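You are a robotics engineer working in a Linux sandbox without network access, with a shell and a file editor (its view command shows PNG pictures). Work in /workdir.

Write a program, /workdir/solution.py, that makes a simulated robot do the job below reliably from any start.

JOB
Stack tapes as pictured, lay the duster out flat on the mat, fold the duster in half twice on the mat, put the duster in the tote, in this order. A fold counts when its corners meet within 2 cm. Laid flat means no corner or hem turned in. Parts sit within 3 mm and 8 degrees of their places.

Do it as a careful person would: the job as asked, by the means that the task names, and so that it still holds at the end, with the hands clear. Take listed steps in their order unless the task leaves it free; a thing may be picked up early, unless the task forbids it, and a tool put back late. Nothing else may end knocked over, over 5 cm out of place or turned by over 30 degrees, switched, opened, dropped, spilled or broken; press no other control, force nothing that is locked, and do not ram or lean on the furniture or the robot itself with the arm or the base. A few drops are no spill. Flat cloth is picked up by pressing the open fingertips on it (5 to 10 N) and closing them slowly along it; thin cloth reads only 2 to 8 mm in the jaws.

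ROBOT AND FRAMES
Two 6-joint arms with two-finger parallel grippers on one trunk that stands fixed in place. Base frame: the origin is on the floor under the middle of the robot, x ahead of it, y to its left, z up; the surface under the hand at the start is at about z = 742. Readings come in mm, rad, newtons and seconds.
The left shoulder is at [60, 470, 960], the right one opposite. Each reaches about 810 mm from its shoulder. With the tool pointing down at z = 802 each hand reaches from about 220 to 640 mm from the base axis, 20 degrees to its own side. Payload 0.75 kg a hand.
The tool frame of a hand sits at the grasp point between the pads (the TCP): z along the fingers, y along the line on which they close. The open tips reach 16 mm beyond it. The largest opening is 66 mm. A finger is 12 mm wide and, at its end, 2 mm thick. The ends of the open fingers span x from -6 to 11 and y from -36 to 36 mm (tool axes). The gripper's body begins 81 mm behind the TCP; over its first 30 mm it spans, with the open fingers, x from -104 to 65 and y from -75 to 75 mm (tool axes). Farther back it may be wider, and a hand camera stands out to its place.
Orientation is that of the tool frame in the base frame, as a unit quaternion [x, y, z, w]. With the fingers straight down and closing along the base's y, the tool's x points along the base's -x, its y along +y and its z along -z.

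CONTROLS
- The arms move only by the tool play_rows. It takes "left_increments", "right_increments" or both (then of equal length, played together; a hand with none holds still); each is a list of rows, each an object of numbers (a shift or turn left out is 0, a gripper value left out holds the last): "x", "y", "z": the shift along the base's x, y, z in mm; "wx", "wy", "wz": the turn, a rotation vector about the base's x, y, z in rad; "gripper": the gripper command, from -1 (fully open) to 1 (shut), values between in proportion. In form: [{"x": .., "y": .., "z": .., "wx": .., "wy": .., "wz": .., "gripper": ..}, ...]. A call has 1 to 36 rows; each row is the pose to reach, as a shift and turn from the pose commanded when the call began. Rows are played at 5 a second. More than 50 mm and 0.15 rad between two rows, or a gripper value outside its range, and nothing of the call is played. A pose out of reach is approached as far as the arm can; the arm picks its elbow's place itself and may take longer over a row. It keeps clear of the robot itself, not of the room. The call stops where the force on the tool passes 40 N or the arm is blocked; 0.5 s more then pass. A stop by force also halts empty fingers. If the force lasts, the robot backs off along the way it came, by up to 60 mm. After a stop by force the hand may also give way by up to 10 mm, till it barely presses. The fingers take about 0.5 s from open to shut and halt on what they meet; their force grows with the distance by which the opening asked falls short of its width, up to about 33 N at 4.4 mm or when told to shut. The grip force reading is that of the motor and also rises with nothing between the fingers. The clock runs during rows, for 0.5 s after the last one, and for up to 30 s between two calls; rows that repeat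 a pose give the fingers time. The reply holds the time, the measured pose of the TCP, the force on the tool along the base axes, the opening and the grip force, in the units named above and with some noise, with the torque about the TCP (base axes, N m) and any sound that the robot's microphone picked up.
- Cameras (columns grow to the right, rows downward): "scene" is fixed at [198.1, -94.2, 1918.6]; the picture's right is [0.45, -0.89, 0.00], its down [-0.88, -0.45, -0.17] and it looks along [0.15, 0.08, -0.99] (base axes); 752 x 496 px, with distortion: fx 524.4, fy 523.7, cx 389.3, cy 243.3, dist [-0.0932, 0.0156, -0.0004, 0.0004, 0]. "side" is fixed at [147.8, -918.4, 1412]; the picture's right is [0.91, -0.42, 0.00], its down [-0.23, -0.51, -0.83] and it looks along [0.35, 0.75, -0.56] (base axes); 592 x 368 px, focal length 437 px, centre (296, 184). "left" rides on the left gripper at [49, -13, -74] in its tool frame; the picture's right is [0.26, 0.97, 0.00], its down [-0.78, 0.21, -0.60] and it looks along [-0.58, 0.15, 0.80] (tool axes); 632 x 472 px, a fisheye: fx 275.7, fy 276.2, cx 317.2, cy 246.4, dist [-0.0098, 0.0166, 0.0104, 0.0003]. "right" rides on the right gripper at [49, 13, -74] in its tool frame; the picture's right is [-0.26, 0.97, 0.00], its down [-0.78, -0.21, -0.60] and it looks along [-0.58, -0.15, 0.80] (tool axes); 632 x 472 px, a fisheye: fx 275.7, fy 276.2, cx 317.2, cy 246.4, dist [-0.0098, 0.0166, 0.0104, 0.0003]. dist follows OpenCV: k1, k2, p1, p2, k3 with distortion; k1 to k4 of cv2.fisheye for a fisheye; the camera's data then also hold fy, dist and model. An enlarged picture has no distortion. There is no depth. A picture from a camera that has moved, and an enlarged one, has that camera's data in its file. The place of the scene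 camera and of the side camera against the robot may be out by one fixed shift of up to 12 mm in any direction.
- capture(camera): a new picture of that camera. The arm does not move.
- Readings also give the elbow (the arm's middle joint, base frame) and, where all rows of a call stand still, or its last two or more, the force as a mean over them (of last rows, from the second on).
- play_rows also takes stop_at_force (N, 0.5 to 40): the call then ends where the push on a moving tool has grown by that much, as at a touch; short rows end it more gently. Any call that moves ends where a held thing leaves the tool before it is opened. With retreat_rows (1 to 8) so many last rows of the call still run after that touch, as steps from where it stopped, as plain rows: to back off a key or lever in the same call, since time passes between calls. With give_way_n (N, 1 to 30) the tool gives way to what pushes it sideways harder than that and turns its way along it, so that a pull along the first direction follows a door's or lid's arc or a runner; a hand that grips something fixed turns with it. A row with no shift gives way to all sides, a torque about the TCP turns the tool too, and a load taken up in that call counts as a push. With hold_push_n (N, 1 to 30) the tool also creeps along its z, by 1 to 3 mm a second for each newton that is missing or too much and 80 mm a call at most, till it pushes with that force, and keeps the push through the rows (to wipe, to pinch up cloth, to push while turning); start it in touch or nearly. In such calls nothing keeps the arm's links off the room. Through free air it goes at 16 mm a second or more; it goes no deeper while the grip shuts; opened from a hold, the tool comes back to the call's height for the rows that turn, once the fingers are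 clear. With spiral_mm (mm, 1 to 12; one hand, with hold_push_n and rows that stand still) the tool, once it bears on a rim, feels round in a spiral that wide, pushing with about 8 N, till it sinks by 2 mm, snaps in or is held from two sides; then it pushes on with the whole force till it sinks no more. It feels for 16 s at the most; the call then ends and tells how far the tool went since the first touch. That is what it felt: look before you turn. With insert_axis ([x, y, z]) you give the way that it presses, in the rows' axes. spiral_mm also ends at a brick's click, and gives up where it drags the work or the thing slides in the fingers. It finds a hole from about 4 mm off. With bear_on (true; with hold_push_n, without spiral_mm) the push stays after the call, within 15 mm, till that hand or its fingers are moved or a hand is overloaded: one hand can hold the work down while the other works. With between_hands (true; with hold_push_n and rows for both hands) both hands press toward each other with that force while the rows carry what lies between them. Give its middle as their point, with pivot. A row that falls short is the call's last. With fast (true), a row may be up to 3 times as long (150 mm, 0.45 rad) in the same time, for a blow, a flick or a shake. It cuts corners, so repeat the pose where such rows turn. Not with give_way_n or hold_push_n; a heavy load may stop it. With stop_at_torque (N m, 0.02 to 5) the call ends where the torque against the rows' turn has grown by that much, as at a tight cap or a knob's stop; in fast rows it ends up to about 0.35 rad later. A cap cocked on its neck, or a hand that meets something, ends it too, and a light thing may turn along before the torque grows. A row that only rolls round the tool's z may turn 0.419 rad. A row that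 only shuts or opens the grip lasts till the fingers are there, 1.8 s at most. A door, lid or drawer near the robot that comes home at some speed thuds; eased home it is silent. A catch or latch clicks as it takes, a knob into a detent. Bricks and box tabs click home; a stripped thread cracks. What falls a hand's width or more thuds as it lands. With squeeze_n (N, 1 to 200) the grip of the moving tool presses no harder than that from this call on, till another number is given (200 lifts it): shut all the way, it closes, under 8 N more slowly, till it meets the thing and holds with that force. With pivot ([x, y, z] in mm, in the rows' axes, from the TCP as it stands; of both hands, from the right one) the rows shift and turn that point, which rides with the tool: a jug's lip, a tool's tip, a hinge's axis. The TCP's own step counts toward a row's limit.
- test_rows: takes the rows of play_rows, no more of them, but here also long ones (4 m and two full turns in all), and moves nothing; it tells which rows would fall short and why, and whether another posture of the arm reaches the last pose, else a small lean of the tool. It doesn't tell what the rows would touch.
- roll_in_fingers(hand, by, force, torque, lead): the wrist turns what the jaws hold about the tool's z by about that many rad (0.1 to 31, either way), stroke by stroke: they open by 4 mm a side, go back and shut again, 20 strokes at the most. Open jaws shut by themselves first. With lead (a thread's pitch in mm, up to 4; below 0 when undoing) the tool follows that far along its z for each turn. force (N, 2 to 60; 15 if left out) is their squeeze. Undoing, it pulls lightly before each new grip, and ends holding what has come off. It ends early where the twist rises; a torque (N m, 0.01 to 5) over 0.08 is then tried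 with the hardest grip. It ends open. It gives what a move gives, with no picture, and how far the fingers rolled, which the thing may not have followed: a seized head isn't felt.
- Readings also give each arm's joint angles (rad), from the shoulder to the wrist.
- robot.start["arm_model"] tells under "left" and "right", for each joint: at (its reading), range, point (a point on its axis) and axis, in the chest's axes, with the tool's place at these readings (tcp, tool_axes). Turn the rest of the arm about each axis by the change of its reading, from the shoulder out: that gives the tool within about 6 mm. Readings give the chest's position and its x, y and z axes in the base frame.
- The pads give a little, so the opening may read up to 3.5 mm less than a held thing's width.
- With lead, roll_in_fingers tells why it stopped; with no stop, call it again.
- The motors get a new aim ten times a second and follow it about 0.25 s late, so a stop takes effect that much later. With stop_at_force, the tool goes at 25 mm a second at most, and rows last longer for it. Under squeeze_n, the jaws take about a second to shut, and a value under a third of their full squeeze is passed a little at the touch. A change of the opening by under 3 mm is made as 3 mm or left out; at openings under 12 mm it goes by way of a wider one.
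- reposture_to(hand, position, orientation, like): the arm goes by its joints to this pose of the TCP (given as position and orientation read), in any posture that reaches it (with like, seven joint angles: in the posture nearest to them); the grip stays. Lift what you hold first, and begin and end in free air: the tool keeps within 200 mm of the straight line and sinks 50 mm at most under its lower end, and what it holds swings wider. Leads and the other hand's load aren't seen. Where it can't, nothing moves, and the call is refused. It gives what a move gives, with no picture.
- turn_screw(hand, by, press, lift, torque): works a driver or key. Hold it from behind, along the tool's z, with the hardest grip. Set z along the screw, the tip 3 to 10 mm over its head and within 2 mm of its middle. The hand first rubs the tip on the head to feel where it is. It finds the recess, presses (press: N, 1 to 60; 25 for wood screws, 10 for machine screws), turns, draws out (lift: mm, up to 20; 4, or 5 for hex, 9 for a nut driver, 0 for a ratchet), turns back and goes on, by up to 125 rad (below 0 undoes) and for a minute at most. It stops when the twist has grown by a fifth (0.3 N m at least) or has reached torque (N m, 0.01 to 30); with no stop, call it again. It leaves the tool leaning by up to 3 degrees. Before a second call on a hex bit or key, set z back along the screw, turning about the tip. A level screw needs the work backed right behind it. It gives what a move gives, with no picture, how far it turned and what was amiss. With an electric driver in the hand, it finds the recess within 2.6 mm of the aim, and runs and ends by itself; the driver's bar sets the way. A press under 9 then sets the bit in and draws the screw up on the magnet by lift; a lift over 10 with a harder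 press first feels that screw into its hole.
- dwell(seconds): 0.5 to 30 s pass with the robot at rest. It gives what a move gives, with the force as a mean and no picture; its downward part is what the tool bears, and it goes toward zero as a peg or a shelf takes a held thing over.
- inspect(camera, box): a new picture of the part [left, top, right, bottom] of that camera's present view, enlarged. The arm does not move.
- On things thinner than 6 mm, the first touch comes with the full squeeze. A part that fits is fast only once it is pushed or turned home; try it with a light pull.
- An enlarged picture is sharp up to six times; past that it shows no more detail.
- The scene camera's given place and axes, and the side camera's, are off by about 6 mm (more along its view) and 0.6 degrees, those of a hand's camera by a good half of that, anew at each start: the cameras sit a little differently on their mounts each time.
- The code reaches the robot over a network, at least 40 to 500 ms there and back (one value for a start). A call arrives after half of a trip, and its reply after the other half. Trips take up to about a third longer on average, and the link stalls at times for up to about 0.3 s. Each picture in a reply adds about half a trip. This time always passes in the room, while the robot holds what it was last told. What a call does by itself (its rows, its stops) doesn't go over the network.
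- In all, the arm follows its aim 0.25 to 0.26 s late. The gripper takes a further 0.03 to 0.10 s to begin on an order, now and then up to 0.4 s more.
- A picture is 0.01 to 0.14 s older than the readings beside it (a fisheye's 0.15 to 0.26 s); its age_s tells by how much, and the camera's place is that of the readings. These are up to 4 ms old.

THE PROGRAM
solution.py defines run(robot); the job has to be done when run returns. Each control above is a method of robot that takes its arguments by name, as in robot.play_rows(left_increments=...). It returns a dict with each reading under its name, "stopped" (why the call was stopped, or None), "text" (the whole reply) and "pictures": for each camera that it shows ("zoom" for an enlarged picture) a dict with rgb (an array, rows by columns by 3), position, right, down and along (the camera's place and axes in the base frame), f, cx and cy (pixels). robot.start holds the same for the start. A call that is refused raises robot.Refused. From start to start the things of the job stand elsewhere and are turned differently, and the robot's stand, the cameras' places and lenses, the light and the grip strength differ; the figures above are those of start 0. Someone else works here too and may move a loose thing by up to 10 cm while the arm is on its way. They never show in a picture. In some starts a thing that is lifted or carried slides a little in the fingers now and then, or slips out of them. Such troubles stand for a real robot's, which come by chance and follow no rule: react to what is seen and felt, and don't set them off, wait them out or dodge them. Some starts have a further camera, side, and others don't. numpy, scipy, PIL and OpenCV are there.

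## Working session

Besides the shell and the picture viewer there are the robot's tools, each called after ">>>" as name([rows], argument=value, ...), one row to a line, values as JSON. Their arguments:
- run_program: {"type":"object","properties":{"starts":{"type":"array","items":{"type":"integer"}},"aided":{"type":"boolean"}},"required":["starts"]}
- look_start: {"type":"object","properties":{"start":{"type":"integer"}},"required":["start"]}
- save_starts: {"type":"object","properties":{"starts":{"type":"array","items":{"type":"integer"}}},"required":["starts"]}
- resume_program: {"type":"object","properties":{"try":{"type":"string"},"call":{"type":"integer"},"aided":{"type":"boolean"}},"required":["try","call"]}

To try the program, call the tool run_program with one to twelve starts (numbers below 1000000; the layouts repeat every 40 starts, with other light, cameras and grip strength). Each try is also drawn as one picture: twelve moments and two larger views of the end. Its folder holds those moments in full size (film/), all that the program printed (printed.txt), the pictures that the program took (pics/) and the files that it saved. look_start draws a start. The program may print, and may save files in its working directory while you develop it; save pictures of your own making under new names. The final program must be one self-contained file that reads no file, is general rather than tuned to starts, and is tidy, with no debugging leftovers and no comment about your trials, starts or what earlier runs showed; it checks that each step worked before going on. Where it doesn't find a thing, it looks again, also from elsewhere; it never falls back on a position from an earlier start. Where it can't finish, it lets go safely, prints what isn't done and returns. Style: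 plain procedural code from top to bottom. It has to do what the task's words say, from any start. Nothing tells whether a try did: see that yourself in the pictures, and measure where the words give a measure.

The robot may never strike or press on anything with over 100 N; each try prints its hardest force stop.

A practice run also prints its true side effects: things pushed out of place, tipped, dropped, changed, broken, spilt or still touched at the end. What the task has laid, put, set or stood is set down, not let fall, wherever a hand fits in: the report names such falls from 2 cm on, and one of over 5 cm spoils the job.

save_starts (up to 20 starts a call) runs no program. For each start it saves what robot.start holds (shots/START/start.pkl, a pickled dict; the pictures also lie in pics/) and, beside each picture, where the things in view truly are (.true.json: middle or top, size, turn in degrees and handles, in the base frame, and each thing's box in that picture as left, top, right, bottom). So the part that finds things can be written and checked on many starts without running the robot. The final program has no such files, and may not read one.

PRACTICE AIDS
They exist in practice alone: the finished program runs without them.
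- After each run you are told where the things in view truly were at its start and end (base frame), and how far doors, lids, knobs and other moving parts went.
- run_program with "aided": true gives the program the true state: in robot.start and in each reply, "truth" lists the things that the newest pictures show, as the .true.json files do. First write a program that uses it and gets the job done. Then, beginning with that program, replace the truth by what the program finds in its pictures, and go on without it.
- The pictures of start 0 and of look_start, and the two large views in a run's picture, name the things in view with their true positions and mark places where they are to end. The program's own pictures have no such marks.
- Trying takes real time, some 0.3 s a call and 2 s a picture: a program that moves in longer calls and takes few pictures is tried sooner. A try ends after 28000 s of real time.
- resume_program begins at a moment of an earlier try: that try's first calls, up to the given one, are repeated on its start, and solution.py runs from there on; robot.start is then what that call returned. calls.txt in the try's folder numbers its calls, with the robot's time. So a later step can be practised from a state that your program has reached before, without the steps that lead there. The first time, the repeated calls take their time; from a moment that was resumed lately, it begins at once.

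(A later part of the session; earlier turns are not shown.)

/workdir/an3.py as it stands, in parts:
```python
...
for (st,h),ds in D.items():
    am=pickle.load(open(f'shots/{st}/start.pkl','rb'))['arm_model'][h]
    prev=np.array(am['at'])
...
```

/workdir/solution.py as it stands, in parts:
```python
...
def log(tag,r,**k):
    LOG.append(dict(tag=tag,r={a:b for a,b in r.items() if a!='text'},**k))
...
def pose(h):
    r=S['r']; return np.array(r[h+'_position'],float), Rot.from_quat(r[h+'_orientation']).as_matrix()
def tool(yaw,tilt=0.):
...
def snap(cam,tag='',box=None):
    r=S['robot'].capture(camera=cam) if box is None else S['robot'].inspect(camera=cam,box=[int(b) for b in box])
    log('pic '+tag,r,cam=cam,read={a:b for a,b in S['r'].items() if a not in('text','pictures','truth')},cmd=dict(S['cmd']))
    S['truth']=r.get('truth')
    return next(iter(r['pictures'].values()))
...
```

```bash
mkdir -p /workdir/src; cd /workdir/src; cat > a_head.py <<'EOF'
"""Stack four tape rolls on the tote's peg, spread the duster, fold it twice and put it in the tote.

Lengths are mm, angles rad. A pose is a pair (position, rotation matrix). The mat is the common
reference: the scene camera and both arms are calibrated against its edges, and all places below
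are in that frame unless they are called "read" (as the motors report them).
"""
import cv2
import numpy as np
from scipy.ndimage import map_coordinates
from scipy.optimize import least_squares
from scipy.spatial.transform import Rotation

HANDS = ("left", "right")
OTHER = {"left": "right", "right": "left"}
SIDE = {"left": 1.0, "right": -1.0}
UP = np.array([0.0, 0.0, 1.0])

TABLE_Z, MAT_Z = 740.0, 742.0
MAT_HALF = np.array([180.0, 190.0])
UPPER_ARM, FOREARM, WRIST_TO_TCP = 305.9, 300.0, 199.7
OPENING = 66.0
TIP = np.array([5.0, 0.0, 16.0])        # midway between the fingertips, in the tool frame

state = {}


class Unfinished(Exception):
    """A step cannot be completed."""


EOF
cat > b_geom.py <<'EOF'
# ---------------------------------------------------------------- geometry

def unit(v):
    v = np.asarray(v, float)
    return v / np.maximum(np.linalg.norm(v, axis=-1, keepdims=True), 1e-9)


def norm(v):
    return np.linalg.norm(v, axis=-1)


def turn(rotvec):
    return cv2.Rodrigues(np.asarray(rotvec, float))[0]


def turn_between(start, end):
    return Rotation.from_matrix(end @ start.T).as_rotvec()


def wrap(angle, period=2 * np.pi):
    return (angle + period / 2) % period - period / 2


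def bearing(v):
    return np.arctan2(v[1], v[0])


def heading(yaw):
    return np.array([np.cos(yaw), np.sin(yaw)])


def across(v):
    """The plane vector turned a quarter turn to the left."""
    return np.array([-v[1], v[0]])


def at(xy, z):
    return np.array([xy[0], xy[1], z], float)


def tool(yaw, lean=0.0):
    """Fingers pointing down, leaning toward the bearing yaw and closing across it."""
    side = at(across(heading(yaw)), 0)
    along = at(np.sin(lean) * heading(yaw), -np.cos(lean))
    return np.column_stack([np.cross(side, along), side, along])


def tip_pose(point, rotation):
    """The tool pose that has its fingertips at point."""
    return np.asarray(point, float) - rotation @ TIP, rotation


def blend(start, end, share):
    return (start[0] + share * (end[0] - start[0]),
            turn(share * turn_between(start[1], end[1])) @ start[1])


# ---------------------------------------------------------------- cameras

def given_pose(pic):
    u, _, v = np.linalg.svd(np.column_stack([pic["right"], pic["down"], pic["along"]]))
    return np.array(pic["position"], float), u @ v


def project(pic, points, pose=None):
    """Pixels at which points appear."""
    place, axes = pose or pic["pose"]
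    x, y, z = ((np.atleast_2d(points) - place) @ axes).T
    if pic.get("model") == "fisheye":
        radius = np.maximum(np.hypot(x, y), 1e-9)
        angle = np.arctan2(radius, z)
        scale = angle * np.polyval(np.r_[pic["dist"][::-1], 1], angle ** 2) / radius
        x, y = x * scale, y * scale
    else:
        x, y = x / np.maximum(z, 1), y / np.maximum(z, 1)
        if "dist" in pic:
            k1, k2, p1, p2, k3 = pic["dist"]
            r2 = np.minimum(x * x + y * y, 2.0)
            scale = 1 + r2 * (k1 + r2 * (k2 + r2 * k3))
            x, y = (x * scale + 2 * p1 * x * y + p2 * (r2 + 2 * x * x),
                    y * scale + 2 * p2 * x * y + p1 * (r2 + 2 * y * y))
    return np.column_stack([pic["f"] * x + pic["cx"], pic.get("fy", pic["f"]) * y + pic["cy"]])


def sample(image, pixels):
    """Values of a one-channel image at pixels (..., 2); NaN outside it."""
    return map_coordinates(image, [pixels[..., 1], pixels[..., 0]], order=1, cval=np.nan)


def smooth(image, sigma):
    return cv2.GaussianBlur(image.astype(np.float32), (0, 0), sigma)


def plan_view(pic, middle, half, z, step):
    """The picture redrawn on the level z: rows run along x, columns along y, step mm a pixel.

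    Returns the colours (negative where the picture ends) and the place of pixel (0, 0)."""
    half = np.broadcast_to(half, 2)
    origin = np.asarray(middle, float)[:2] - half
    x, y = np.meshgrid(*[origin[i] + step * np.arange(int(2 * half[i] / step) + 1) for i in (0, 1)], indexing="ij")
    pixels = project(pic, np.column_stack([x.ravel(), y.ravel(), np.full(x.size, z)]))
    pixels = pixels.reshape(*x.shape, 2).astype(np.float32)
    colours = cv2.remap(pic["rgb"].astype(np.float32), pixels, None, cv2.INTER_LINEAR, borderValue=(-1, -1, -1))
    return colours, origin


def edge_normals(pic, points, tangents, outward, pose):
    """Pixels of points on an edge and the picture's unit normals there, pointing outward."""
    pixels = project(pic, points, pose)
    along = unit(project(pic, points + 0.1 * tangents, pose) - pixels)
    normals = np.column_stack([along[:, 1], -along[:, 0]])
    sense = np.sign(((project(pic, points + 0.1 * outward, pose) - pixels) * normals).sum(1))
    return pixels, normals * sense[:, None]


def strongest_steps(pixels, normals, width, strength):
    """Where, within width pixels along each normal, strength(lines of pixels) peaks, and how high."""
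    offsets = np.arange(-width - 3, width + 3.01, 0.5)
    score = np.nan_to_num(strength(pixels[:, None] + offsets[None, :, None] * normals[:, None]))
    best = np.clip(score.argmax(1), 1, score.shape[1] - 2)
    before, peak, after = (score[np.arange(len(best)), best + i] for i in (-1, 0, 1))
    shift = np.clip(0.5 * (before - after) / np.minimum(before - 2 * peak + after, -1e-6), -1, 1)
    return pixels + (offsets[6:-6][best] + 0.5 * shift)[:, None] * normals, peak


def rise(values):
    """The growth over one pixel along the lines that strongest_steps samples."""
    return values[:, 7:-5] - values[:, 5:-7]


def edge_misfit(pic, edge, pose):
    points, pixels, normals = edge
    return ((project(pic, points, pose) - pixels) * normals).sum(1)


def look(camera):
    """A new picture, with the camera's calibrated pose under "pose"."""
    pic = dict(state["robot"].capture(camera=camera)["pictures"][camera])
    if camera in HANDS:
        pic["given"], pic["read"] = given_pose(pic), read_pose(camera)
        pic["joints"] = joint_axes(camera, pic["read"])
        pic["pose"] = hand_camera_pose(pic, state["errors"][camera])
    else:
        pic["pose"] = state.get("scene_pose") or given_pose(pic)
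    return pic


def look_closely(middle, radius):
    """An enlarged scene picture of all that lies within radius of the point middle."""
    scene = state["scene"]
    ring = [middle + at(radius * heading(a), 0) for a in np.linspace(0, 2 * np.pi, 16)]
    pixels = project(scene, np.array(ring))
    size = scene["rgb"].shape[1::-1]
    box = np.r_[np.clip(pixels.min(0), 0, size), np.clip(pixels.max(0), 0, size)]
    pic = dict(state["robot"].inspect(camera="scene", box=[int(v) for v in box])["pictures"]["zoom"])
    pic["pose"] = state["scene_pose"]
    return pic


EOF
cat > c_arm.py <<'EOF'
# ---------------------------------------------------------------- the arms

def read_pose(hand):
    reading = state["reading"]
    return (np.array(reading[hand + "_position"], float),
            Rotation.from_quat(reading[hand + "_orientation"]).as_matrix())


def grip_width(hand):
    return state["reading"][hand + "_grip_width"]


def upper_arm_angles(hand, pose):
    """Wrist place from the shoulder and the upper arm's angle over the level, elbow up."""
    wrist = pose[0] - WRIST_TO_TCP * pose[1][:, 2] - state["shoulder"][hand]
    span = norm(wrist)
    bend = np.arccos(np.clip((UPPER_ARM ** 2 + span ** 2 - FOREARM ** 2) / (2 * UPPER_ARM * span), -1, 1))
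    return wrist, np.arcsin(wrist[2] / span) + bend


def joint_axes(hand, pose):
    """A point on each joint's axis and the axis, from the shoulder out."""
    shoulder = state["shoulder"][hand]
    wrist, slope = upper_arm_angles(hand, pose)
    out = unit(wrist[:2])
    level = at(across(out), 0)
    elbow = UPPER_ARM * at(np.cos(slope) * out, np.sin(slope))
    forearm = unit(wrist - elbow)
    pitch = unit(np.cross(forearm, pose[1][:, 2]) + 0.01 * level)
    return [(shoulder, UP), (shoulder, level), (shoulder + elbow, level), (shoulder + wrist, forearm),
            (shoulder + wrist, pitch * np.sign(pitch @ level)), (shoulder + wrist, pose[1][:, 2])]


def arm_error(joints, errors):
    """The rigid move (rotation, shift) from where the hand is read to where it is.

    errors: six joint offsets, the turn and shift of the arm's foot, the shift and turn of the camera."""
    rotation, shift = np.eye(3), np.zeros(3)
    turns = [(point, axis * angle) for (point, axis), angle in zip(joints, errors[:6])]
    for point, rotvec in turns[::-1] + [(joints[0][0], errors[6:9])]:
        step = turn(rotvec)
        rotation, shift = step @ rotation, step @ (shift - point) + point
    return rotation, shift + errors[9:12]


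def mounted(pose, errors):
    return pose[0] + pose[1] @ errors[12:15], pose[1] @ turn(errors[15:18])


def hand_camera_pose(pic, errors):
    rotation, shift = arm_error(pic["joints"], errors)
    place, axes = mounted(pic["given"], errors)
    return rotation @ place + shift, rotation @ axes


def where(hand):
    """The hand's true pose."""
    pose = read_pose(hand)
    rotation, shift = arm_error(joint_axes(hand, pose), state["errors"][hand])
    return rotation @ pose[0] + shift, rotation @ pose[1]


def tip(hand):
    place, rotation = where(hand)
    return place + rotation @ TIP


def as_read(hand, pose):
    """What the motors read when the hand is truly at pose."""
    guess = pose
    for _ in range(2):
        rotation, shift = arm_error(joint_axes(hand, guess), state["errors"][hand])
        guess = rotation.T @ (pose[0] - shift), rotation.T @ pose[1]
    return guess


def in_reach(hand, pose, spare=0.0):
    wrist, slope = upper_arm_angles(hand, as_read(hand, pose))
    return 170 < norm(wrist[:2]) and norm(wrist) < 588 - spare and slope > 0.19


def outward(hand, point):
    """The bearing of point from the hand's shoulder."""
    return bearing(np.asarray(point)[:2] - state["shoulder"][hand][:2])


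def least_lean(hand, point, yaw, most=0.8, spare=0.0):
    """The smallest lean toward yaw with which the fingertips reach point, or None."""
    for lean in np.arange(0, most + 0.01, 0.04):
        if in_reach(hand, tip_pose(point, tool(yaw, lean)), spare):
            return lean
    return None


def reaching(hand, point, yaw=None, lean=0.0):
    """The pose with the fingertips at point that leans by lean, or by as much more as it takes."""
    yaw = outward(hand, point) if yaw is None else yaw
    needed = least_lean(hand, point, yaw, 1.5)
    return tip_pose(point, tool(yaw, max(lean, 1.2 if needed is None else needed)))


# ---------------------------------------------------------------- moving

def grip_value(width):
    return float(np.clip(1 - 2 * width / OPENING, -1, 1))


def play(paths, widths=None, **options):
    """Play the paths (hand: one true pose a row). widths: hand: opening, one for all rows or one a row."""
    paths = {hand: [as_read(hand, pose) for pose in path] for hand, path in paths.items()}
    count = len(next(iter(paths.values())))
    for first in range(0, count, 36):
        arguments = {}
        for hand, path in paths.items():
            place, rotation = state["aim"][hand]
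            rows = []
            for index, pose in list(enumerate(path))[first:first + 36]:
                step = np.r_[pose[0] - place, turn_between(rotation, pose[1])]
                rows.append(dict(zip(("x", "y", "z", "wx", "wy", "wz"), step.tolist())))
                if widths and hand in widths:
                    rows[-1]["gripper"] = grip_value(np.broadcast_to(widths[hand], count)[index])
            arguments[hand + "_increments"] = rows
        state["reading"] = state["robot"].play_rows(**arguments, **options)
        stopped = state["reading"]["stopped"]
        for hand, path in paths.items():
            state["aim"][hand] = read_pose(hand) if stopped or "hold_push_n" in options else path[first:first + 36][-1]
        if stopped:
            return False
    return True


def aimed(hand):
    """The true pose that the hand was last sent to."""
    pose = state["aim"][hand]
    rotation, shift = arm_error(joint_axes(hand, pose), state["errors"][hand])
    return rotation @ pose[0] + shift, rotation @ pose[1]


def move(routes, step=35.0, rest=0, widths=None, **options):
    """Take the hands through their poses (hand: list of poses) together, step mm a row at most."""
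    paths = {hand: [aimed(hand)] for hand in routes}
    for leg in range(max(len(route) for route in routes.values())):
        ends = {hand: (paths[hand][-1], route[min(leg, len(route) - 1)]) for hand, route in routes.items()}
        count = int(max(max(norm(b[0] - a[0]) / step, norm(turn_between(a[1], b[1])) / 0.12)
                        for a, b in ends.values())) + 1
        for hand, (a, b) in ends.items():
            paths[hand] += [blend(a, b, (k + 1) / count) for k in range(count)]
    return play({hand: path[1:] + path[-1:] * rest for hand, path in paths.items()}, widths, **options)


def trust_reading(hand, share=1.0):
    """Take the hand's present lag behind its command as lasting, so that the next move makes up for it."""
    state["aim"][hand] = blend(state["aim"][hand], read_pose(hand), share)


def settle(poses, tolerance=1.5, height_tolerance=4.0, tries=4):
    """Correct the hands (hand: pose) until friction leaves them close to these poses."""
    for _ in range(tries):
        off = {hand: where(hand)[0] - pose[0] for hand, pose in poses.items()}
        late = [hand for hand in poses if norm(off[hand][:2]) > tolerance or abs(off[hand][2]) > height_tolerance]
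        if not late:
            break
        for hand in late:
            trust_reading(hand)
        move({hand: [poses[hand]] for hand in late}, rest=1)


def set_grip(widths, rows=2, **options):
    return play({hand: [aimed(hand)] * rows for hand in widths}, widths, **options)


def raised(pose, height):
    return pose[0] + height * UP, pose[1]


def parked(hand):
    """A pose beside the work, out of the scene camera's way."""
    return np.array([300.0, 540.0 * SIDE[hand] - 40, 1000.0]), tool(0.0)


def park(hands=HANDS):
    routes = {}
    for hand in hands:
        place, rotation = aimed(hand)
        if norm(place - parked(hand)[0]) > 40:
            over = place + rotation @ TIP
            clear = reaching(hand, at(over, max(over[2], 890)), bearing(rotation[:2, 1]) - np.pi / 2)
            routes[hand] = [clear, parked(hand)]
    if routes:
        move(routes, step=45, widths={hand: OPENING for hand in routes})
        for hand in routes:
            trust_reading(hand, 0.7)


EOF
cat > d_calib.py <<'EOF'
# ---------------------------------------------------------------- the mat and the calibration

def on_mat(x, y):
    """The place x ahead of and y to the left of the mat's middle, along the mat's own edges."""
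    middle, yaw = state["mat"]
    return middle + x * heading(yaw) + y * across(heading(yaw))


def mat_outline(mat):
    """Points on the mat's rim, with the rim's direction and its outward normal."""
    middle, yaw = mat
    axes = np.array([heading(yaw), across(heading(yaw))])
    corners = middle + (MAT_HALF * [[-1, -1], [1, -1], [1, 1], [-1, 1]]) @ axes
    shares = np.linspace(0.03, 0.97, 24)
    points = np.array([at(a + s * (b - a), MAT_Z) for a, b in zip(corners, np.roll(corners, -1, 0)) for s in shares])
    tangents = np.repeat(unit(np.c_[np.roll(corners, -1, 0) - corners, np.zeros(4)]), len(shares), 0)
    return points, tangents, np.cross(tangents, UP)


def mat_edge(pic, pose, width, mat=None):
    """The mat's rim as the picture shows it: grey within, bright without."""
    dim, strong = smooth(pic["rgb"].min(2), 0.8), smooth(pic["rgb"].max(2), 0.8)
    white = np.percentile(dim, 88)

    def strength(lines):
        low, high = sample(dim, lines), sample(strong, lines)
        inside, outside = low[:, :-12], low[:, 12:]
        fits = (inside > 0.15 * white) & (inside < 0.68 * outside) & (outside > 0.45 * white)
        return rise(low) * (fits & (high[:, :-12] < 1.7 * inside))

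    points, tangents, normals = mat_outline(mat or state["mat"])
    pixels, normals = edge_normals(pic, points, tangents, normals, pose)
    pixels, height = strongest_steps(pixels, normals, width, strength)
    seen = height > 0.04 * white
    return points[seen], pixels[seen], normals[seen]


def find_mat(pic):
    """The mat's middle and yaw: the grey rectangle with bright table all round."""
    step = 4.0
    colours, origin = plan_view(pic, (500, 0), 700, MAT_Z, step)
    grey = np.log(np.maximum(colours.min(2), 0) + 15)
    inner, outer = (tuple(int(v) for v in (2 * MAT_HALF[::-1] + margin) / step) for margin in (0, 32))
    core = tuple(v - 8 for v in inner)
    centre = (grey.shape[1] - 1) / 2
    best = (-np.inf,)
    for yaw in np.radians(np.arange(-45, 46, 2)):
        warp = cv2.getRotationMatrix2D((centre, centre), -np.degrees(yaw), 1)
        turned = cv2.warpAffine(grey, warp, grey.shape[::-1], borderMode=cv2.BORDER_REPLICATE)
        sums = [cv2.boxFilter(turned, -1, size, normalize=False) for size in (core, inner, outer)]
        areas = [np.prod(size) for size in (core, inner, outer)]
        score = (sums[2] - sums[1]) / (areas[2] - areas[1]) - (sums[1] - sums[0]) / (areas[1] - areas[0])
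        row, column = np.unravel_index(score.argmax(), score.shape)
        if score.max() > best[0]:
            column, row = cv2.invertAffineTransform(warp) @ (column, row, 1)
            best = (score.max(), origin + step * np.array([row, column]), yaw)
    if best[0] < 0.25:
        return None
    values = np.r_[best[1], best[2]]
    for width in (8, 4):
        _, pixels, normals = edge = mat_edge(pic, pic["pose"], width, (values[:2], values[2]))
        local = (edge[0][:, :2] - values[:2]) @ np.array([heading(values[2]), across(heading(values[2]))]).T

        def misfit(v):
            places = v[:2] + local @ np.array([heading(v[2]), across(heading(v[2]))])
            return edge_misfit(pic, (np.c_[places, np.full(len(places), MAT_Z)], pixels, normals), pic["pose"])

        if len(pixels) < 40:
            return None
        values = least_squares(misfit, values, loss="soft_l1", x_scale=[1, 1, 0.005]).x
    return values[:2], values[2]


def calibrate_scene():
    """Find the mat, then set the scene camera's pose so that the mat's rim fits its enlarged picture."""
    for _ in range(3):
        state["scene"] = look("scene")
        state["mat"] = find_mat(state["scene"])
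        if state["mat"]:
            break
    else:
        raise Unfinished("the mat was not found")
    place, axes = state["scene_pose"] = state["scene"]["pose"]
    middle = at(state["mat"][0], MAT_Z)
    pic = look_closely(middle, 280)

    def posed(v):
        return middle + turn(v[3:]) @ (place - middle) + v[:3], turn(v[3:]) @ axes

    values = np.zeros(6)
    for width in (10, 4):
        edge = mat_edge(pic, posed(values), width)
        values = least_squares(lambda v: np.r_[edge_misfit(pic, edge, posed(v)), v[:3] / 20, v[3:] / 0.012],
                               values, loss="soft_l1", f_scale=0.5, x_scale=[1] * 3 + [0.002] * 3).x
    state["scene"]["pose"] = state["scene_pose"] = posed(values)


def finger_outline():
    """Points on the edges of the open fingers that the hand camera sees against the room (tool frame)."""
    points, tangents, normals = [], [], []
    for side in (-1, 1):
        edges = [((0, 33 * side, 16), (1, 0, 0), (0, -side, 0), np.linspace(2, 8, 6)),
                 ((0, 33 * side, 16), (-0.356, 0.097 * side, -1), (0, -side, 0), np.linspace(3, 28, 8)),
                 ((9.8, 34.9 * side, 16), (0.197, 0.448 * side, -1), (1, 0, 0), np.linspace(3, 25, 8))]
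        for start, tangent, normal, distances in edges:
            points += [np.add(start, np.multiply(tangent, d)) for d in distances]
            tangents += [tangent] * len(distances)
            normals += [normal] * len(distances)
    return np.array(points), np.array(tangents, float), np.array(normals, float)


def camera_in_tool(pic):
    place, rotation = pic["read"]
    return rotation.T @ (pic["given"][0] - place), rotation.T @ pic["given"][1]


def finger_edge(pics):
    """The fingers' edges in a hand's pictures, which tell how the camera sits on its mount."""
    pic = pics[-1]
    grey = smooth(np.sort([p["rgb"].mean(2) for p in pics], axis=0)[-2:].mean(0), 0.7)
    place, axes = camera_in_tool(pic)
    points, tangents, normals = finger_outline()
    shifts = np.mgrid[-12:12.1:1, -12:12.1:1, -12:12.1:2].reshape(3, -1).T @ axes.T
    seen = [sample(np.log(grey + 10), project(pic, ((points + side * normals)[None] - shifts[:, None]).reshape(-1, 3),
                                              (place, axes))) for side in (1.2, -1.2)]
    pose = place + shifts[np.nan_to_num(seen[0] - seen[1]).reshape(len(shifts), -1).mean(1).argmax()], axes
    pixels, normals = edge_normals(pic, points, tangents, normals, pose)
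    pixels, _ = strongest_steps(pixels, normals, 6, lambda lines: rise(sample(grey, lines)))
    return pic, (points, pixels, normals)


ERROR_SPREAD = np.array([0.012] * 3 + [0.035] * 3 + [0.008, 0.008, 0.015] + [15, 15, 4] + [4] * 3 + [0.006] * 3)


def fit_errors(hand, slack=0.5):
    """Fit the arm's errors to all that its camera has seen of the mat's rim and of the fingers."""
    def misfit(scaled):
        errors = scaled * ERROR_SPREAD
        parts = [edge_misfit(pic, pic["edge"], hand_camera_pose(pic, errors)) for pic in state["views"][hand]]
        if hand in state["fingers"]:
            pic, edge = state["fingers"][hand]
            parts.append(0.5 * edge_misfit(pic, edge, mounted(camera_in_tool(pic), errors)))
        misses = np.concatenate(parts)
        return np.r_[slack * np.sign(misses) * np.sqrt(np.log1p((misses / slack) ** 2)), 0.5 * scaled]

    state["errors"][hand] = ERROR_SPREAD * least_squares(misfit, state["errors"][hand] / ERROR_SPREAD, max_nfev=15).x


def calibrate_hand(hand):
    """Look at the mat from several poses and fit the arm's errors."""
    side = SIDE[hand]
    views = state["views"][hand]
    for x, y, height, twist, lean in ((-150, 150, 230, 0.0, 0.0), (-160, 130, 140, -0.9, 0.0), (-160, -20, 150, -0.3, 0.3),
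                                      (-60, 60, 190, 0.5, 0.45), (-40, 180, 130, 0.9, 0.0), (20, 150, 150, 0.0, 0.3)):
        point = at(on_mat(x, side * y), MAT_Z + height)
        yaw = outward(hand, point) - side * twist
        if least_lean(hand, point, yaw) is None:
            yaw = outward(hand, point)
        move({hand: [reaching(hand, point, yaw, lean)]}, step=45, rest=4, widths={hand: OPENING})
        trust_reading(hand, 0.3)
        views.append(look(hand))
    state["fingers"][hand] = finger_edge(views)
    for width in (45, 25, 10, 4):
        for pic in views:
            pic["edge"] = mat_edge(pic, hand_camera_pose(pic, state["errors"][hand]), width)
        fit_errors(hand, max(0.6, width / 6))
    misses = np.concatenate([edge_misfit(pic, pic["edge"], hand_camera_pose(pic, state["errors"][hand])) for pic in views])
    return (abs(misses) < 1.5).sum() > 150


def begin(robot):
    state.clear()
    start = robot.start
    state.update(robot=robot, reading=start, fingers={}, views={hand: [] for hand in HANDS},
                 errors={hand: np.zeros(18) for hand in HANDS},
                 shoulder={hand: np.add(start["chest position"], start["arm_model"][hand]["point"][1]) for hand in HANDS})
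    state["aim"] = {hand: read_pose(hand) for hand in HANDS}


def calibrate():
    park()
    calibrate_scene()
    for hand in HANDS:
        if not any(calibrate_hand(hand) for _ in range(2)):
            raise Unfinished("the %s hand could not be calibrated" % hand)
        park([hand])


EOF
cat > dev.py <<'EOF'
# ---------------------------------------------------------------- DEV ONLY
import time, pickle, sys, traceback, os
np.set_printoptions(suppress=True, linewidth=200, precision=1)
DEV = {'t0': time.time(), 'n': 0, 'truth': {}, 'log': None}
def note(*a):
    if DEV['log'] is None: DEV['log'] = open('notes.txt', 'w')
    print('[%d %.0fs %.0fr]' % (DEV['n'], state['reading'].get('time_s', 0), time.time() - DEV['t0']), *a, file=DEV['log'], flush=True)
class Spy:
    def __init__(s, r): s.r = r; s.start = r.start; s.Refused = r.Refused
    def __getattr__(s, n):
        f = getattr(s.r, n)
        def g(**k):
            DEV['n'] += 1
            r = f(**k)
            for t in r.get('truth') or []:
                DEV['truth'][t['name'] + ('_box' if t['name'] == 'tote' and 'centre' in t else '')] = t
            if r.get('stopped'): note('stopped:', r['stopped'])
            extra = [l for l in r['text'].split('\n') if not l.startswith(('left', 'right', 'chest', 'time_s', 'taken', 'stopped')) and 'times; it' not in l]
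            if extra: note('said:', ' | '.join(extra))
            return r
        return g
def show(hand, tag=''):
    r = state['reading']; p, R = where(hand); a = aimed(hand)
    note(tag, hand, 'tip', tip(hand), 'lag', p - a[0], np.degrees(turn_between(a[1], R)), 'F', r.get(hand + '_mean force', r[hand + '_wrist_force']), 'w', grip_width(hand), 'gf', r[hand + '_grip_force'])
def true_to_world(p):
    m = DEV['truth']['mat']; p = np.array(p, float)
    return at(on_mat(*(p[:2] - m['top'][:2])), p[2])
def true_corners():
    return np.array([true_to_world(p) for p in DEV['truth']['duster']['own_corners']])
def keep(name, obj):
    pickle.dump(obj, open(name + '.pkl', 'wb'))
def keep_pic(name, pic, **k):
    q = {a: b for a, b in pic.items() if a != 'rgb'}; q['png'] = cv2.imencode('.png', pic['rgb'])[1]
    keep('%03d_%s' % (DEV['n'], name), dict(pic=q, truth=dict(DEV['truth']), mat=state.get('mat'), **k))
def keep_state(name='state'):
    st = {k: v for k, v in state.items() if k not in ('robot', 'reading', 'views', 'fingers')}
    st['views'] = {h: [{a: b for a, b in p.items() if a != 'rgb'} for p in state['views'][h]] for h in HANDS}
    st['fingers'] = {h: ({a: b for a, b in p.items() if a != 'rgb'}, e) for h, (p, e) in state['fingers'].items()}
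    keep('%03d_%s' % (DEV['n'], name), (st, DEV['truth'], DEV['n']))
def load_state(robot, path):
    st, tr, n = pickle.load(open(path, 'rb')); state.update(st); state['robot'] = robot; state['reading'] = robot.start; DEV['truth'] = tr; DEV['n'] = n
def cal_report():
    note('mat', state['mat'][0], np.degrees(state['mat'][1]), 'true', DEV['truth'].get('mat', {}).get('top'), 'scene', state['scene_pose'][0] - given_pose(state['scene'])[0], np.degrees(turn_between(given_pose(state['scene'])[1], state['scene_pose'][1])))
    for h in HANDS:
        e = state['errors'][h]
        ms = [edge_misfit(p, p['edge'], hand_camera_pose(p, e)) for p in state['views'][h]]
        p, ed = state['fingers'][h]
        note(h, np.degrees(e[:9]), e[9:15], np.degrees(e[15:]), [(len(m), round(float(np.median(abs(m))), 2)) for m in ms], 'fing %.2f' % np.median(abs(edge_misfit(p, ed, mounted(camera_in_tool(p), e)))))


EOF
cd ..; cat > exp.py <<'EOF'
def pinch(hand, xy, yaw, width, push=7):
    lean=least_lean(hand, at(xy,MAT_Z), yaw, spare=8)
    R=tool(yaw,lean); low=tip_pose(at(xy,MAT_Z+20),R)
    move({hand:[reaching(hand,at(xy,MAT_Z+110),yaw,lean)]},widths={hand:width}); trust_reading(hand,.5)
    move({hand:[raised(low,25)]},rest=1); show(hand,'hover'); trust_reading(hand)
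    move({hand:[low]},step=12,rest=1); show(hand,'low'); settle({hand:low}); show(hand,'settled')
    look(hand)
    trust_reading(hand)
    move({hand:[raised(low,-18)]},step=8,rest=1); show(hand,'near')
    play({hand:[aimed(hand)]*8},hold_push_n=push); show(hand,'pressed')
    look(hand)
    play({hand:[aimed(hand)]*14},{hand:np.r_[np.linspace(width,0,12),0,0]},hold_push_n=push); show(hand,'shut')
    look(hand)
def run(robot):
    robot=Spy(robot); begin(robot); calibrate(); cal_report(); keep_state()
    look('scene'); C=true_corners(); note(C)
    d=true_to_world(DEV['truth']['duster']['centre'])
    c=C[3]; inward=unit(d[:2]-c[:2]); h='left'
    xy=c[:2]+22*inward; yaw=outward(h,xy)+wrap(bearing(inward)-outward(h,xy),np.pi)
    if least_lean(h,at(xy,MAT_Z),yaw,spare=8) is None or least_lean(h,at(xy,MAT_Z),yaw,spare=8)>0: yaw=outward(h,xy)
    pinch(h,xy,yaw,36)
    move({h:[raised(aimed(h),60)]},step=15,rest=1); show(h,'lift'); look(h); look('side')
    top=at(on_mat(40,120),MAT_Z+450)
    move({h:[reaching(h,at(xy,MAT_Z+400),yaw),reaching(h,top)]},step=25,rest=5); show(h,'high'); look('side'); look('scene'); note(true_corners()); look(h)
    p=at(on_mat(-100,-150),MAT_Z+230); move({'right':[tip_pose(p,tool(1.0,0.8))]},rest=3); look('right'); park(['right'])
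    e=on_mat(-170,170); s=on_mat(100,-100)
    move({h:[reaching(h,at(on_mat(40,-20),MAT_Z+440))]},step=25,rest=5)
    move({h:[reaching(h,at(on_mat(20,0),MAT_Z+330)),reaching(h,at(on_mat(-80,100),MAT_Z+120)),reaching(h,at(e,MAT_Z+15))]},step=20,rest=2); show(h,'laid')
    look('side')
    set_grip({h:40}); move({h:[raised(aimed(h),80)]}); park(); look_closely(at(on_mat(0,0),MAT_Z),280); note(true_corners(),DEV['truth']['duster'])
EOF
cat > mk.sh <<'EOF'
#!/bin/bash
cd /workdir; cat src/[a-z]_*.py src/dev.py ${1:-exp.py} > solution.py; python3 -m py_compile solution.py; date
EOF
chmod +x mk.sh; ./mk.sh; python3 - <<'EOF'
import pickle, solution as s, json, numpy as np
for i in range(20):
    st=pickle.load(open(f'/workdir/shots/{i}/start.pkl','rb')); pic=st['pictures']['scene']; pic['pose']=s.given_pose(pic)
    m=s.find_mat(pic); t=[x for x in json.load(open(f'/workdir/shots/{i}/pics/000_scene.true.json'))['things'] if x['name']=='mat'][0]
    print(i, m and (m[0]-t['top'][:2], np.degrees(m[1]).round(1)), end=' ')
EOF
```

```text
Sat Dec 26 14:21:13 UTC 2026
0 (array([ 1.1, -4.1]), np.float64(-0.4)) 1 (array([-13.8,   5.3]), np.float64(0.5)) 2 (array([ 2.9, -0.6]), np.float64(0.1)) 3 (array([5.9, 1. ]), np.float64(-0.1)) 4 (array([-2.7,  4.6]), np.float64(-0.1)) 5 (array([10., -7.]), np.float64(-0.4)) 6 (array([ 9.8, 15. ]), np.float64(0.7)) 7 (array([ 8.5, -0.1]), np.float64(0.2)) 8 (array([3.6, 0.7]), np.float64(0.1)) 9 (array([2.7, 0.9]), np.float64(0.5)) 10 (array([-10.1,   9.6]), np.float64(0.0)) 11 (array([12.6,  4.6]), np.float64(0.2)) 12 (array([11.8, -4.8]), np.float64(-0.3)) 13 (array([ 2.9, 19. ]), np.float64(-0.1)) 14 (array([11.5, -2.3]), np.float64(0.1)) 15 (array([-8.1,  7.5]), np.float64(0.0)) 16 (array([20.5, -3.9]), np.float64(-0.0)) 17 None 18 (array([-3.1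, -8.8]), np.float64(0.4)) 19 (array([7.4, 2.2]), np.float64(0.3)) 
```

>>> run_program(starts=[0,1,3,17], aided=true)

```text
start 0: the program ran to its end; ended at 98 s after 58 calls; force stops 0; side effects: none; picture: runs/004_start0/film.png
truly, at the start (base frame, mm): black tape roll middle [372.0, 129.0, 749.0], turned 34.0 degrees; red tape roll middle [277.0, 145.0, 749.0], turned 92.0 degrees; green tape roll middle [330.0, 399.0, 749.0], turned 91.0 degrees; yellow tape roll middle [356.0, 279.0, 749.0], turned -162.0 degrees; duster middle [538.0, 201.0, 758.0], its own corners [[592.0, 240.0, 741.0], [631.0, 174.0, 754.0], [463.0, 193.0, 741.0], [465.0, 296.0, 741.0]], 26% lying open; mat top [418.0, -118.0, 742.0], turned -90.0 degrees; tote top [463.0, -453.0, 744.0], turned -90.0 degrees
truly, at the end (base frame, mm): black tape roll middle [372.0, 129.0, 749.0], turned 34.0 degrees; red tape roll middle [277.0, 145.0, 749.0], turned 92.0 degrees; green tape roll middle [330.0, 399.0, 749.0], turned 91.0 degrees; yellow tape roll middle [356.0, 279.0, 749.0], turned -162.0 degrees; duster middle [373.0, -57.0, 756.0], its own corners [[409.0, -139.0, 743.0], [481.0, -159.0, 743.0], [388.0, -33.0, 744.0], [230.0, 64.0, 745.0]], 38% lying open; mat top [418.0, -118.0, 742.0], turned -90.0 degrees; tote top [463.0, -453.0, 744.0], turned -90.0 degrees; tote middle [418.0, -453.0, 782.0], turned -90.0 degrees; wire hank middle [295.0, -931.0, 753.0], turned 90.0 degrees

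start 1: the program ran to its end; ended at 98 s after 57 calls; force stops 0; side effects: none; picture: runs/004_start1/film.png
truly, at the start (base frame, mm): black tape roll middle [525.0, 412.0, 749.0], turned 58.0 degrees; red tape roll middle [343.0, 210.0, 749.0], turned 155.0 degrees; green tape roll middle [319.0, 369.0, 749.0], turned -18.0 degrees; yellow tape roll middle [419.0, 346.0, 749.0], turned -157.0 degrees; duster middle [616.0, 268.0, 756.0], its own corners [[679.0, 279.0, 741.0], [691.0, 197.0, 753.0], [553.0, 296.0, 741.0], [586.0, 368.0, 741.0]], 26% lying open; mat top [468.0, -68.0, 742.0], turned -90.0 degrees; tote top [513.0, -403.0, 744.0], turned -90.0 degrees; tote middle [468.0, -403.0, 782.0], turned -90.0 degrees
truly, at the end (base frame, mm): black tape roll middle [525.0, 412.0, 749.0], turned 58.0 degrees; red tape roll middle [343.0, 210.0, 749.0], turned 155.0 degrees; green tape roll middle [319.0, 369.0, 749.0], turned -18.0 degrees; yellow tape roll middle [419.0, 346.0, 749.0], turned -157.0 degrees; duster middle [403.0, 14.0, 759.0], its own corners [[454.0, -83.0, 743.0], [521.0, -103.0, 747.0], [391.0, 31.0, 743.0], [380.0, 112.0, 743.0]], 35% lying open; mat top [468.0, -68.0, 742.0], turned -90.0 degrees; tote top [513.0, -403.0, 744.0], turned -90.0 degrees; tote middle [468.0, -403.0, 782.0], turned -90.0 degrees; wire hank middle [345.0, -881.0, 753.0], turned 90.0 degrees; wire hank middle [433.0, -924.0, 753.0], turned 90.0 degrees

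start 3: the program ran to its end; ended at 99 s after 56 calls; force stops 0; side effects: none; picture: runs/004_start3/film.png
truly, at the start (base frame, mm): black tape roll middle [424.0, 278.0, 749.0], turned 124.0 degrees; red tape roll middle [339.0, 471.0, 749.0], turned -166.0 degrees; green tape roll middle [475.0, 504.0, 749.0], turned 110.0 degrees; yellow tape roll middle [316.0, 306.0, 749.0], turned 169.0 degrees; duster middle [578.0, 340.0, 758.0], its own corners [[629.0, 381.0, 741.0], [667.0, 300.0, 755.0], [513.0, 340.0, 741.0], [504.0, 439.0, 741.0]], 25% lying open; mat top [468.0, 32.0, 742.0], turned -90.0 degrees; tote top [513.0, -303.0, 744.0], turned -90.0 degrees; tote middle [468.0, -303.0, 782.0], turned -90.0 degrees
truly, at the end (base frame, mm): black tape roll middle [424.0, 278.0, 749.0], turned 124.0 degrees; red tape roll middle [339.0, 471.0, 749.0], turned -166.0 degrees; green tape roll middle [475.0, 504.0, 749.0], turned 110.0 degrees; yellow tape roll middle [316.0, 306.0, 749.0], turned 169.0 degrees; duster middle [426.0, 79.0, 763.0], its own corners [[426.0, 50.0, 743.0], [481.0, 66.0, 743.0], [429.0, -6.0, 743.0], [273.0, 212.0, 749.0]], 25% lying open; mat top [468.0, 32.0, 742.0], turned -90.0 degrees; tote top [513.0, -303.0, 744.0], turned -90.0 degrees; wire hank middle [345.0, -781.0, 753.0], turned 90.0 degrees; wire hank middle [433.0, -824.0, 753.0], turned 90.0 degrees; wire hank middle [331.0, -868.0, 753.0], turned 90.0 degrees; tote middle [468.0, -303.0, 782.0], turned -90.0 degrees; wire hank middle [438.0, -923.0, 753.0], turned 90.0 degrees

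start 17: the program ran to its end; ended at 103 s after 60 calls; force stops 0; side effects: none; picture: runs/004_start17/film.png
truly, at the start (base frame, mm): black tape roll middle [471.0, 353.0, 749.0], turned 94.0 degrees; red tape roll middle [318.0, 240.0, 751.0], turned -121.0 degrees; green tape roll middle [433.0, 460.0, 749.0], turned 2.0 degrees; yellow tape roll middle [361.0, 374.0, 749.0], turned 111.0 degrees; duster middle [675.0, 379.0, 758.0], its own corners [[727.0, 413.0, 741.0], [758.0, 337.0, 754.0], [592.0, 381.0, 741.0], [600.0, 481.0, 741.0]], 25% lying open; mat top [518.0, 82.0, 742.0], turned -90.0 degrees; tote top [563.0, -253.0, 744.0], turned -90.0 degrees; tote middle [518.0, -253.0, 782.0], turned -90.0 degrees
truly, at the end (base frame, mm): black tape roll middle [471.0, 353.0, 749.0], turned 94.0 degrees; red tape roll middle [301.0, 227.0, 749.0], turned -123.0 degrees; green tape roll middle [433.0, 460.0, 749.0], turned 2.0 degrees; yellow tape roll middle [361.0, 374.0, 749.0], turned 111.0 degrees; duster middle [483.0, 141.0, 757.0], its own corners [[480.0, 48.0, 743.0], [588.0, 44.0, 751.0], [428.0, 173.0, 743.0], [403.0, 217.0, 743.0]], 32% lying open; mat top [518.0, 82.0, 742.0], turned -90.0 degrees; tote top [563.0, -253.0, 744.0], turned -90.0 degrees; wire hank middle [395.0, -731.0, 753.0], turned 90.0 degrees; wire hank middle [382.0, -818.0, 753.0], turned 90.0 degrees; wire hank middle [483.0, -774.0, 753.0], turned 90.0 degrees; wire hank middle [488.0, -873.0, 753.0], turned 90.0 degrees; wire hank middle [386.0, -910.0, 753.0], turned 90.0 degrees
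```

```bash
cd /workdir; for s in 0 1 3 17; do echo "== $s"; cat runs/004_start$s/notes.txt; done
```

```text
== 0
[29 47s 60r] mat [ 419.2 -122.3] -0.37129972791667526 true [418.0, -118.0, 742.0] scene [ 2.1 -2.8 -5.3] [0.2 0.  0. ]
[29 47s 60r] left [-0.  -0.4 -0.2 -1.3  2.4 -2.5 -0.   0.5 -0.1] [13.7 -0.8  1.3 -1.4 -2.1  3. ] [-0.1 -0.1 -0.2] [(71, 0.08), (77, 0.16), (67, 0.09), (50, 0.18), (75, 0.09), (58, 0.09)] fing 0.34
[29 47s 60r] right [-0.1 -0.7  0.1 -0.3 -2.1 -0.5 -0.3  0.6 -0.1] [-7.4 -0.1  2.4 -1.2  1.7 -0.2] [-0.4 -0.4 -0.4] [(64, 0.11), (73, 0.1), (72, 0.11), (66, 0.09), (71, 0.33), (39, 0.23)] fing 0.51
[30 47s 61r] [[595.5 234.6 741. ]
 [634.1 168.4 754. ]
 [466.2 188.4 741. ]
 [468.9 291.4 741. ]]
[32 51s 65r] hover left tip [481.2 271.1 794.7] lag [-1.  -2.7  7.7] [-0.6 -0.6  0. ] F [0.0, 0.5, 3.0] w 36.0 gf 0.0
[33 53s 67r] low left tip [480.2 275.4 758.1] lag [-1.7  1.5 -3.9] [0.2 0.8 0.1] F [-4.2, 3.0, 3.0] w 36.0 gf 0.3
[35 55s 71r] settled left tip [482.3 274.8 758.1] lag [ 0.3  0.8 -3.9] [ 0.3  0.1 -0.3] F [3.9, -1.7, -2.2] w 36.0 gf 0.1
[37 56s 74r] near left tip [486.3 271.6 753.1] lag [ 3.9 -2.1  9.2] [-0.7 -1.3  0.4] F [0.6, -0.1, 2.9] w 36.0 gf 0.1
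[38 58s 80r] pressed left tip [487.9 271.2 743.7] lag [0. 0. 0.] [0. 0. 0.] F [-2.28, 1.25, 9.33] w 36.0 gf 0.1
[40 67s 117r] shut left tip [488.  270.  743.7] lag [0. 0. 0.] [0. 0. 0.] F [-3.55, 1.42, 9.56] w 2.5 gf 15.4
[42 69s 127r] lift left tip [480.1 273.6 783.1] lag [ -7.2   3.2 -20.9] [ 1.2  2.3 -0.1] F [0.7, -0.6, -5.1] w 2.5 gf 15.1
[45 76s 151r] high left tip [ 460.1   -3.9 1180.3] lag [  0.5  -1.7 -11.4] [ 1.3  1.1 -0.3] F [-6.41, 8.04, -6.13] w 2.5 gf 15.0
[47 76s 153r] [[ 431.7  -46.3  906. ]
 [ 508.6  -60.8  843. ]
 [ 485.2   35.3  992. ]
 [ 442.1   14.6 1174. ]]
[53 93s 207r] laid left tip [253.1  53.9 747.2] lag [  3.    4.8 -10. ] [1.  0.3 0.7] F [5.03, -8.45, -0.7] w 2.5 gf 15.6
[58 98s 217r] [[ 410.  -143.2  743. ]
 [ 481.9 -163.7  743. ]
 [ 389.7  -37.1  744. ]
 [ 232.4   61.   745. ]] {'name': 'duster', 'centre': [373.0, -57.0, 756.0], 'corners': [[230.0, 64.0, 745.0], [482.0, -184.0, 743.0], [507.0, -128.0, 758.0], [241.0, 68.0, 745.0]], 'top_z': 779.0, 'own_corners': [[409.0, -139.0, 743.0], [481.0, -159.0, 743.0], [388.0, -33.0, 744.0], [230.0, 64.0, 745.0]], 'lies_open': 0.38}
== 1
[29 50s 59r] mat [455.2 -62.8] 0.5617040202427913 true [468.0, -68.0, 742.0] scene [-10.    2.6   5. ] [-0.1 -0.4 -0. ]
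[29 50s 59r] left [ 0.2 -0.3 -0.2  0.1 -2.1 -0.8  0.2  0.2  0.4] [-26.4  -0.8   1.1  -4.6   0.7  -0.2] [-0.4 -0.1 -0.1] [(67, 0.11), (76, 0.13), (72, 0.1), (52, 0.19), (74, 0.25), (55, 0.25)] fing 0.27
[29 50s 59r] right [-0.  -0.3 -0.2  1.9 -0.8 -0.6 -0.2  0.2 -0. ] [-12.2   1.1   1.1  -0.6  -1.6  -6.7] [-0.1  0.1  0. ] [(67, 0.12), (75, 0.18), (79, 0.09), (66, 0.13), (70, 0.14), (47, 0.14)] fing 0.37
[30 50s 60r] [[662.8 286.2 741. ]
 [675.6 204.3 753. ]
 [536.6 302.  741. ]
 [568.9 374.3 741. ]]
[32 54s 63r] hover left tip [573.2 352.2 791.3] lag [-2.3 -0.9  4.4] [-0.6  0.  -0. ] F [1.8, -0.5, 3.2] w 35.9 gf 0.1
[33 55s 66r] low left tip [572.9 355.3 756.5] lag [-2.4  2.  -5.6] [ 0.3  0.8 -0.1] F [-9.6, 1.9, 2.2] w 35.9 gf 0.2
[34 56s 69r] settled left tip [575.9 354.1 758.8] lag [ 0.5  0.8 -3.2] [0.2 0.2 0. ] F [-8.3, 1.4, 0.8] w 35.9 gf 0.1
[36 58s 74r] near left tip [579.6 352.5 751.5] lag [ 3.8 -0.8  7.6] [-0.2 -0.9  0. ] F [1.7, 0.1, 3.4] w 35.9 gf 0.2
[37 60s 80r] pressed left tip [581.  352.1 745.9] lag [0. 0. 0.] [0. 0. 0.] F [-2.92, 1.16, 8.62] w 36.3 gf 1.0
[39 65s 100r] shut left tip [581.9 350.3 745.9] lag [0. 0. 0.] [0. 0. 0.] F [-2.95, 0.5, 9.18] w 2.3 gf 20.5
[41 67s 107r] lift left tip [572.2 352.4 778.4] lag [ -9.    1.9 -27.5] [0.5 2.5 0.1] F [1.8, -1.1, -4.5] w 2.3 gf 20.4
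[44 74s 131r] high left tip [ 494.5   57.  1179.3] lag [  0.6  -0.7 -12.5] [ 0.7  0.8 -0.1] F [-8.15, 7.06, -6.84] w 2.3 gf 20.6
[46 74s 135r] [[ 502.6    5.6  919. ]
 [ 535.4   19.9  865. ]
 [ 503.9   72.6  993. ]
 [ 524.7   91.8 1120. ]]
[52 92s 186r] laid left tip [285.4 110.3 747.1] lag [  2.    4.7 -10. ] [0.8 0.2 0.5] F [5.7, -6.76, -0.54] w 2.3 gf 20.5
[57 98s 198r] [[441.4 -78.  743. ]
 [508.6 -97.3 747. ]
 [377.3  35.4 743. ]
 [365.5 116.3 743. ]] {'name': 'duster', 'centre': [403.0, 14.0, 759.0], 'corners': [[363.0, -75.0, 753.0], [521.0, -103.0, 747.0], [526.0, 40.0, 750.0], [296.0, 128.0, 756.0]], 'top_z': 797.0, 'own_corners': [[454.0, -83.0, 743.0], [521.0, -103.0, 747.0], [391.0, 31.0, 743.0], [380.0, 112.0, 743.0]], 'lies_open': 0.35}
== 3
[29 50s 62r] mat [474.1  32.6] 0.097283096563153 true [468.0, 32.0, 742.0] scene [ 6.2  3.1 -9.8] [-0.1  0.2  0. ]
[29 50s 62r] left [ 0.2 -0.3  0.1 -1.7 -2.7  0.3  0.1  0.3  0.3] [-2.9  0.8  3.6  1.3  0.1 -0.9] [-0.   0.1 -0. ] [(69, 0.07), (78, 0.15), (73, 0.09), (63, 0.26), (71, 0.25), (44, 0.13)] fing 0.54
[29 50s 62r] right [-0.   0.4 -0.4 -0.  -1.6 -4.9 -0.1 -0.3 -0. ] [ 0.4  2.   1.   2.8 -1.9 -5.4] [ 0.1 -0.   0.1] [(70, 0.11), (77, 0.12), (70, 0.12), (55, 0.11), (71, 0.16), (48, 0.07)] fing 0.20
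[30 50s 63r] [[634.5 381.8 741. ]
 [672.6 300.9 755. ]
 [518.5 340.6 741. ]
 [509.4 439.6 741. ]]
[32 54s 66r] hover left tip [523.9 422.2 791.5] lag [1.3 0.4 4.5] [-0.5 -0.2  0.1] F [1.5, -0.2, 3.0] w 35.9 gf 0.2
[33 55s 68r] low left tip [521.2 422.4 760.9] lag [-1.4  0.4 -1.1] [ 0.1  0.3 -0.2] F [0.1, -0.3, 3.0] w 35.9 gf 0.0
[33 55s 68r] settled left tip [521.2 422.4 760.9] lag [-1.4  0.4 -1.1] [ 0.1  0.3 -0.2] F [0.1, -0.3, 3.0] w 35.9 gf 0.0
[35 57s 73r] near left tip [523.2 422.3 745.2] lag [0.5 0.3 1.2] [ 0.2 -0.2 -0.3] F [0.3, 1.0, 2.8] w 35.9 gf 0.0
[36 59s 79r] pressed left tip [525.2 422.1 744.8] lag [0. 0. 0.] [0. 0. 0.] F [-2.12, 0.61, 10.84] w 35.9 gf 0.1
[38 65s 96r] shut left tip [526.4 422.4 744.8] lag [0. 0. 0.] [0. 0. 0.] F [-1.19, 0.84, 9.23] w 2.1 gf 33.3
[40 67s 103r] lift left tip [515.7 422.7 786.1] lag [-10.    0.3 -18.8] [ 0.2  2.7 -0. ] F [0.6, 0.4, -4.3] w 2.1 gf 33.1
[43 74s 126r] high left tip [ 512.6  151.4 1181.1] lag [ -0.9  -1.4 -10.7] [ 0.9  1.4 -0.5] F [-8.27, 6.02, -7.06] w 2.1 gf 33.4
[45 74s 129r] [[ 475.9  136.6  935. ]
 [ 491.8  186.6  816. ]
 [ 488.    84.6  967. ]
 [ 500.9  155.6 1160. ]]
[51 92s 180r] laid left tip [298.3 204.3 748. ] lag [-5.2  1.8 -9.1] [0.9 1.  0.3] F [4.12, -4.57, -3.52] w 2.1 gf 32.6
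[56 99s 191r] [[432.   50.5 743. ]
 [487.   66.6 743. ]
 [435.1  -5.5 743. ]
 [278.8 212.2 749. ]] {'name': 'duster', 'centre': [426.0, 79.0, 763.0], 'corners': [[275.0, 200.0, 746.0], [495.0, -11.0, 756.0], [517.0, 106.0, 756.0], [273.0, 212.0, 749.0]], 'top_z': 791.0, 'own_corners': [[426.0, 50.0, 743.0], [481.0, 66.0, 743.0], [429.0, -6.0, 743.0], [273.0, 212.0, 749.0]], 'lies_open': 0.25}
== 17
[29 48s 58r] mat [527.   77.8] -0.4704378460262273 true [518.0, 82.0, 742.0] scene [ 0.8 -6.4  2.3] [0.3 0.1 0.1]
[29 48s 58r] left [ 0.1 -0.5  0.  -2.1  0.2  1.1  0.2  0.4  0.1] [13.  -0.3  2.8  1.1 -4.9 -5.1] [-0.1 -0.   0.2] [(67, 0.08), (63, 0.22), (79, 0.12), (72, 0.17), (67, 0.33), (42, 0.13)] fing 0.63
[29 48s 58r] right [-0.2 -0.1 -0.6  0.2 -3.1 -3.1  0.1  0.5 -0.3] [-8.  -1.7  1.9 -6.6  1.6 -0. ] [-0.3 -0.2  0.1] [(73, 0.07), (74, 0.22), (64, 0.14), (56, 0.14), (70, 0.17), (46, 0.13)] fing 0.34
[30 48s 59r] [[738.7 407.  741. ]
 [769.  330.8 754. ]
 [603.4 376.2 741. ]
 [612.2 476.1 741. ]]
[32 53s 62r] hover left tip [620.8 456.7 790.2] lag [-4.3 -1.5  3.2] [-0.4  0.1  0.2] F [0.2, -0.2, 3.2] w 36.0 gf 0.0
[33 54s 64r] low left tip [623.4 457.4 757. ] lag [-1.5 -0.8 -5. ] [-0.3  0.7 -0.2] F [-9.7, 0.4, 2.5] w 36.0 gf 0.1
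[37 58s 71r] settled left tip [625.7 458.5 760.9] lag [ 0.7  0.2 -1.1] [-0.   0.2  0.1] F [0.5, -0.4, -4.8] w 36.0 gf 0.0
[39 60s 76r] near left tip [628.2 456.9 755.5] lag [ 2.8 -1.2 11.5] [-0.4 -1.1 -0.3] F [7.7, -0.5, -0.1] w 36.0 gf 0.0
[40 62s 81r] pressed left tip [632.8 456.9 745.3] lag [0. 0. 0.] [0. 0. 0.] F [-2.21, -0.21, 3.25] w 36.2 gf 0.4
[42 70s 108r] shut left tip [636.7 456.3 745.2] lag [0. 0. 0.] [0. 0. 0.] F [2.15, -0.4, 9.65] w 4.3 gf 4.7
[44 72s 116r] lift left tip [626.8 456.3 779.3] lag [ -9.1   0.  -26. ] [0.  2.8 0.1] F [8.2, -0.4, -3.9] w 0.7 gf 32.9
[47 79s 135r] high left tip [ 568.1  198.2 1180.9] lag [  0.5   0.7 -10.9] [ 0.6  1.  -0.6] F [-8.35, 4.63, -6.96] w 0.7 gf 32.7
[49 79s 138r] [[ 528.9  192.8  894. ]
 [ 614.6  154.1  859. ]
 [ 574.3  234.4 1020. ]
 [ 568.1  217.4 1110. ]]
[55 98s 183r] laid left tip [357.5 250.8 754.2] lag [-0.7  1.6 -2.9] [0.3 0.4 0.1] F [5.22, -3.58, 2.29] w 0.7 gf 32.8
[60 103s 193r] [[488.7  44.1 743. ]
 [596.6  39.2 751. ]
 [437.7 169.5 743. ]
 [413.1 213.7 743. ]] {'name': 'duster', 'centre': [483.0, 141.0, 757.0], 'corners': [[365.0, 154.0, 745.0], [588.0, 44.0, 751.0], [597.0, 107.0, 746.0], [365.0, 258.0, 757.0]], 'top_z': 792.0, 'own_corners': [[480.0, 48.0, 743.0], [588.0, 44.0, 751.0], [428.0, 173.0, 743.0], [403.0, 217.0, 743.0]], 'lies_open': 0.32}
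```

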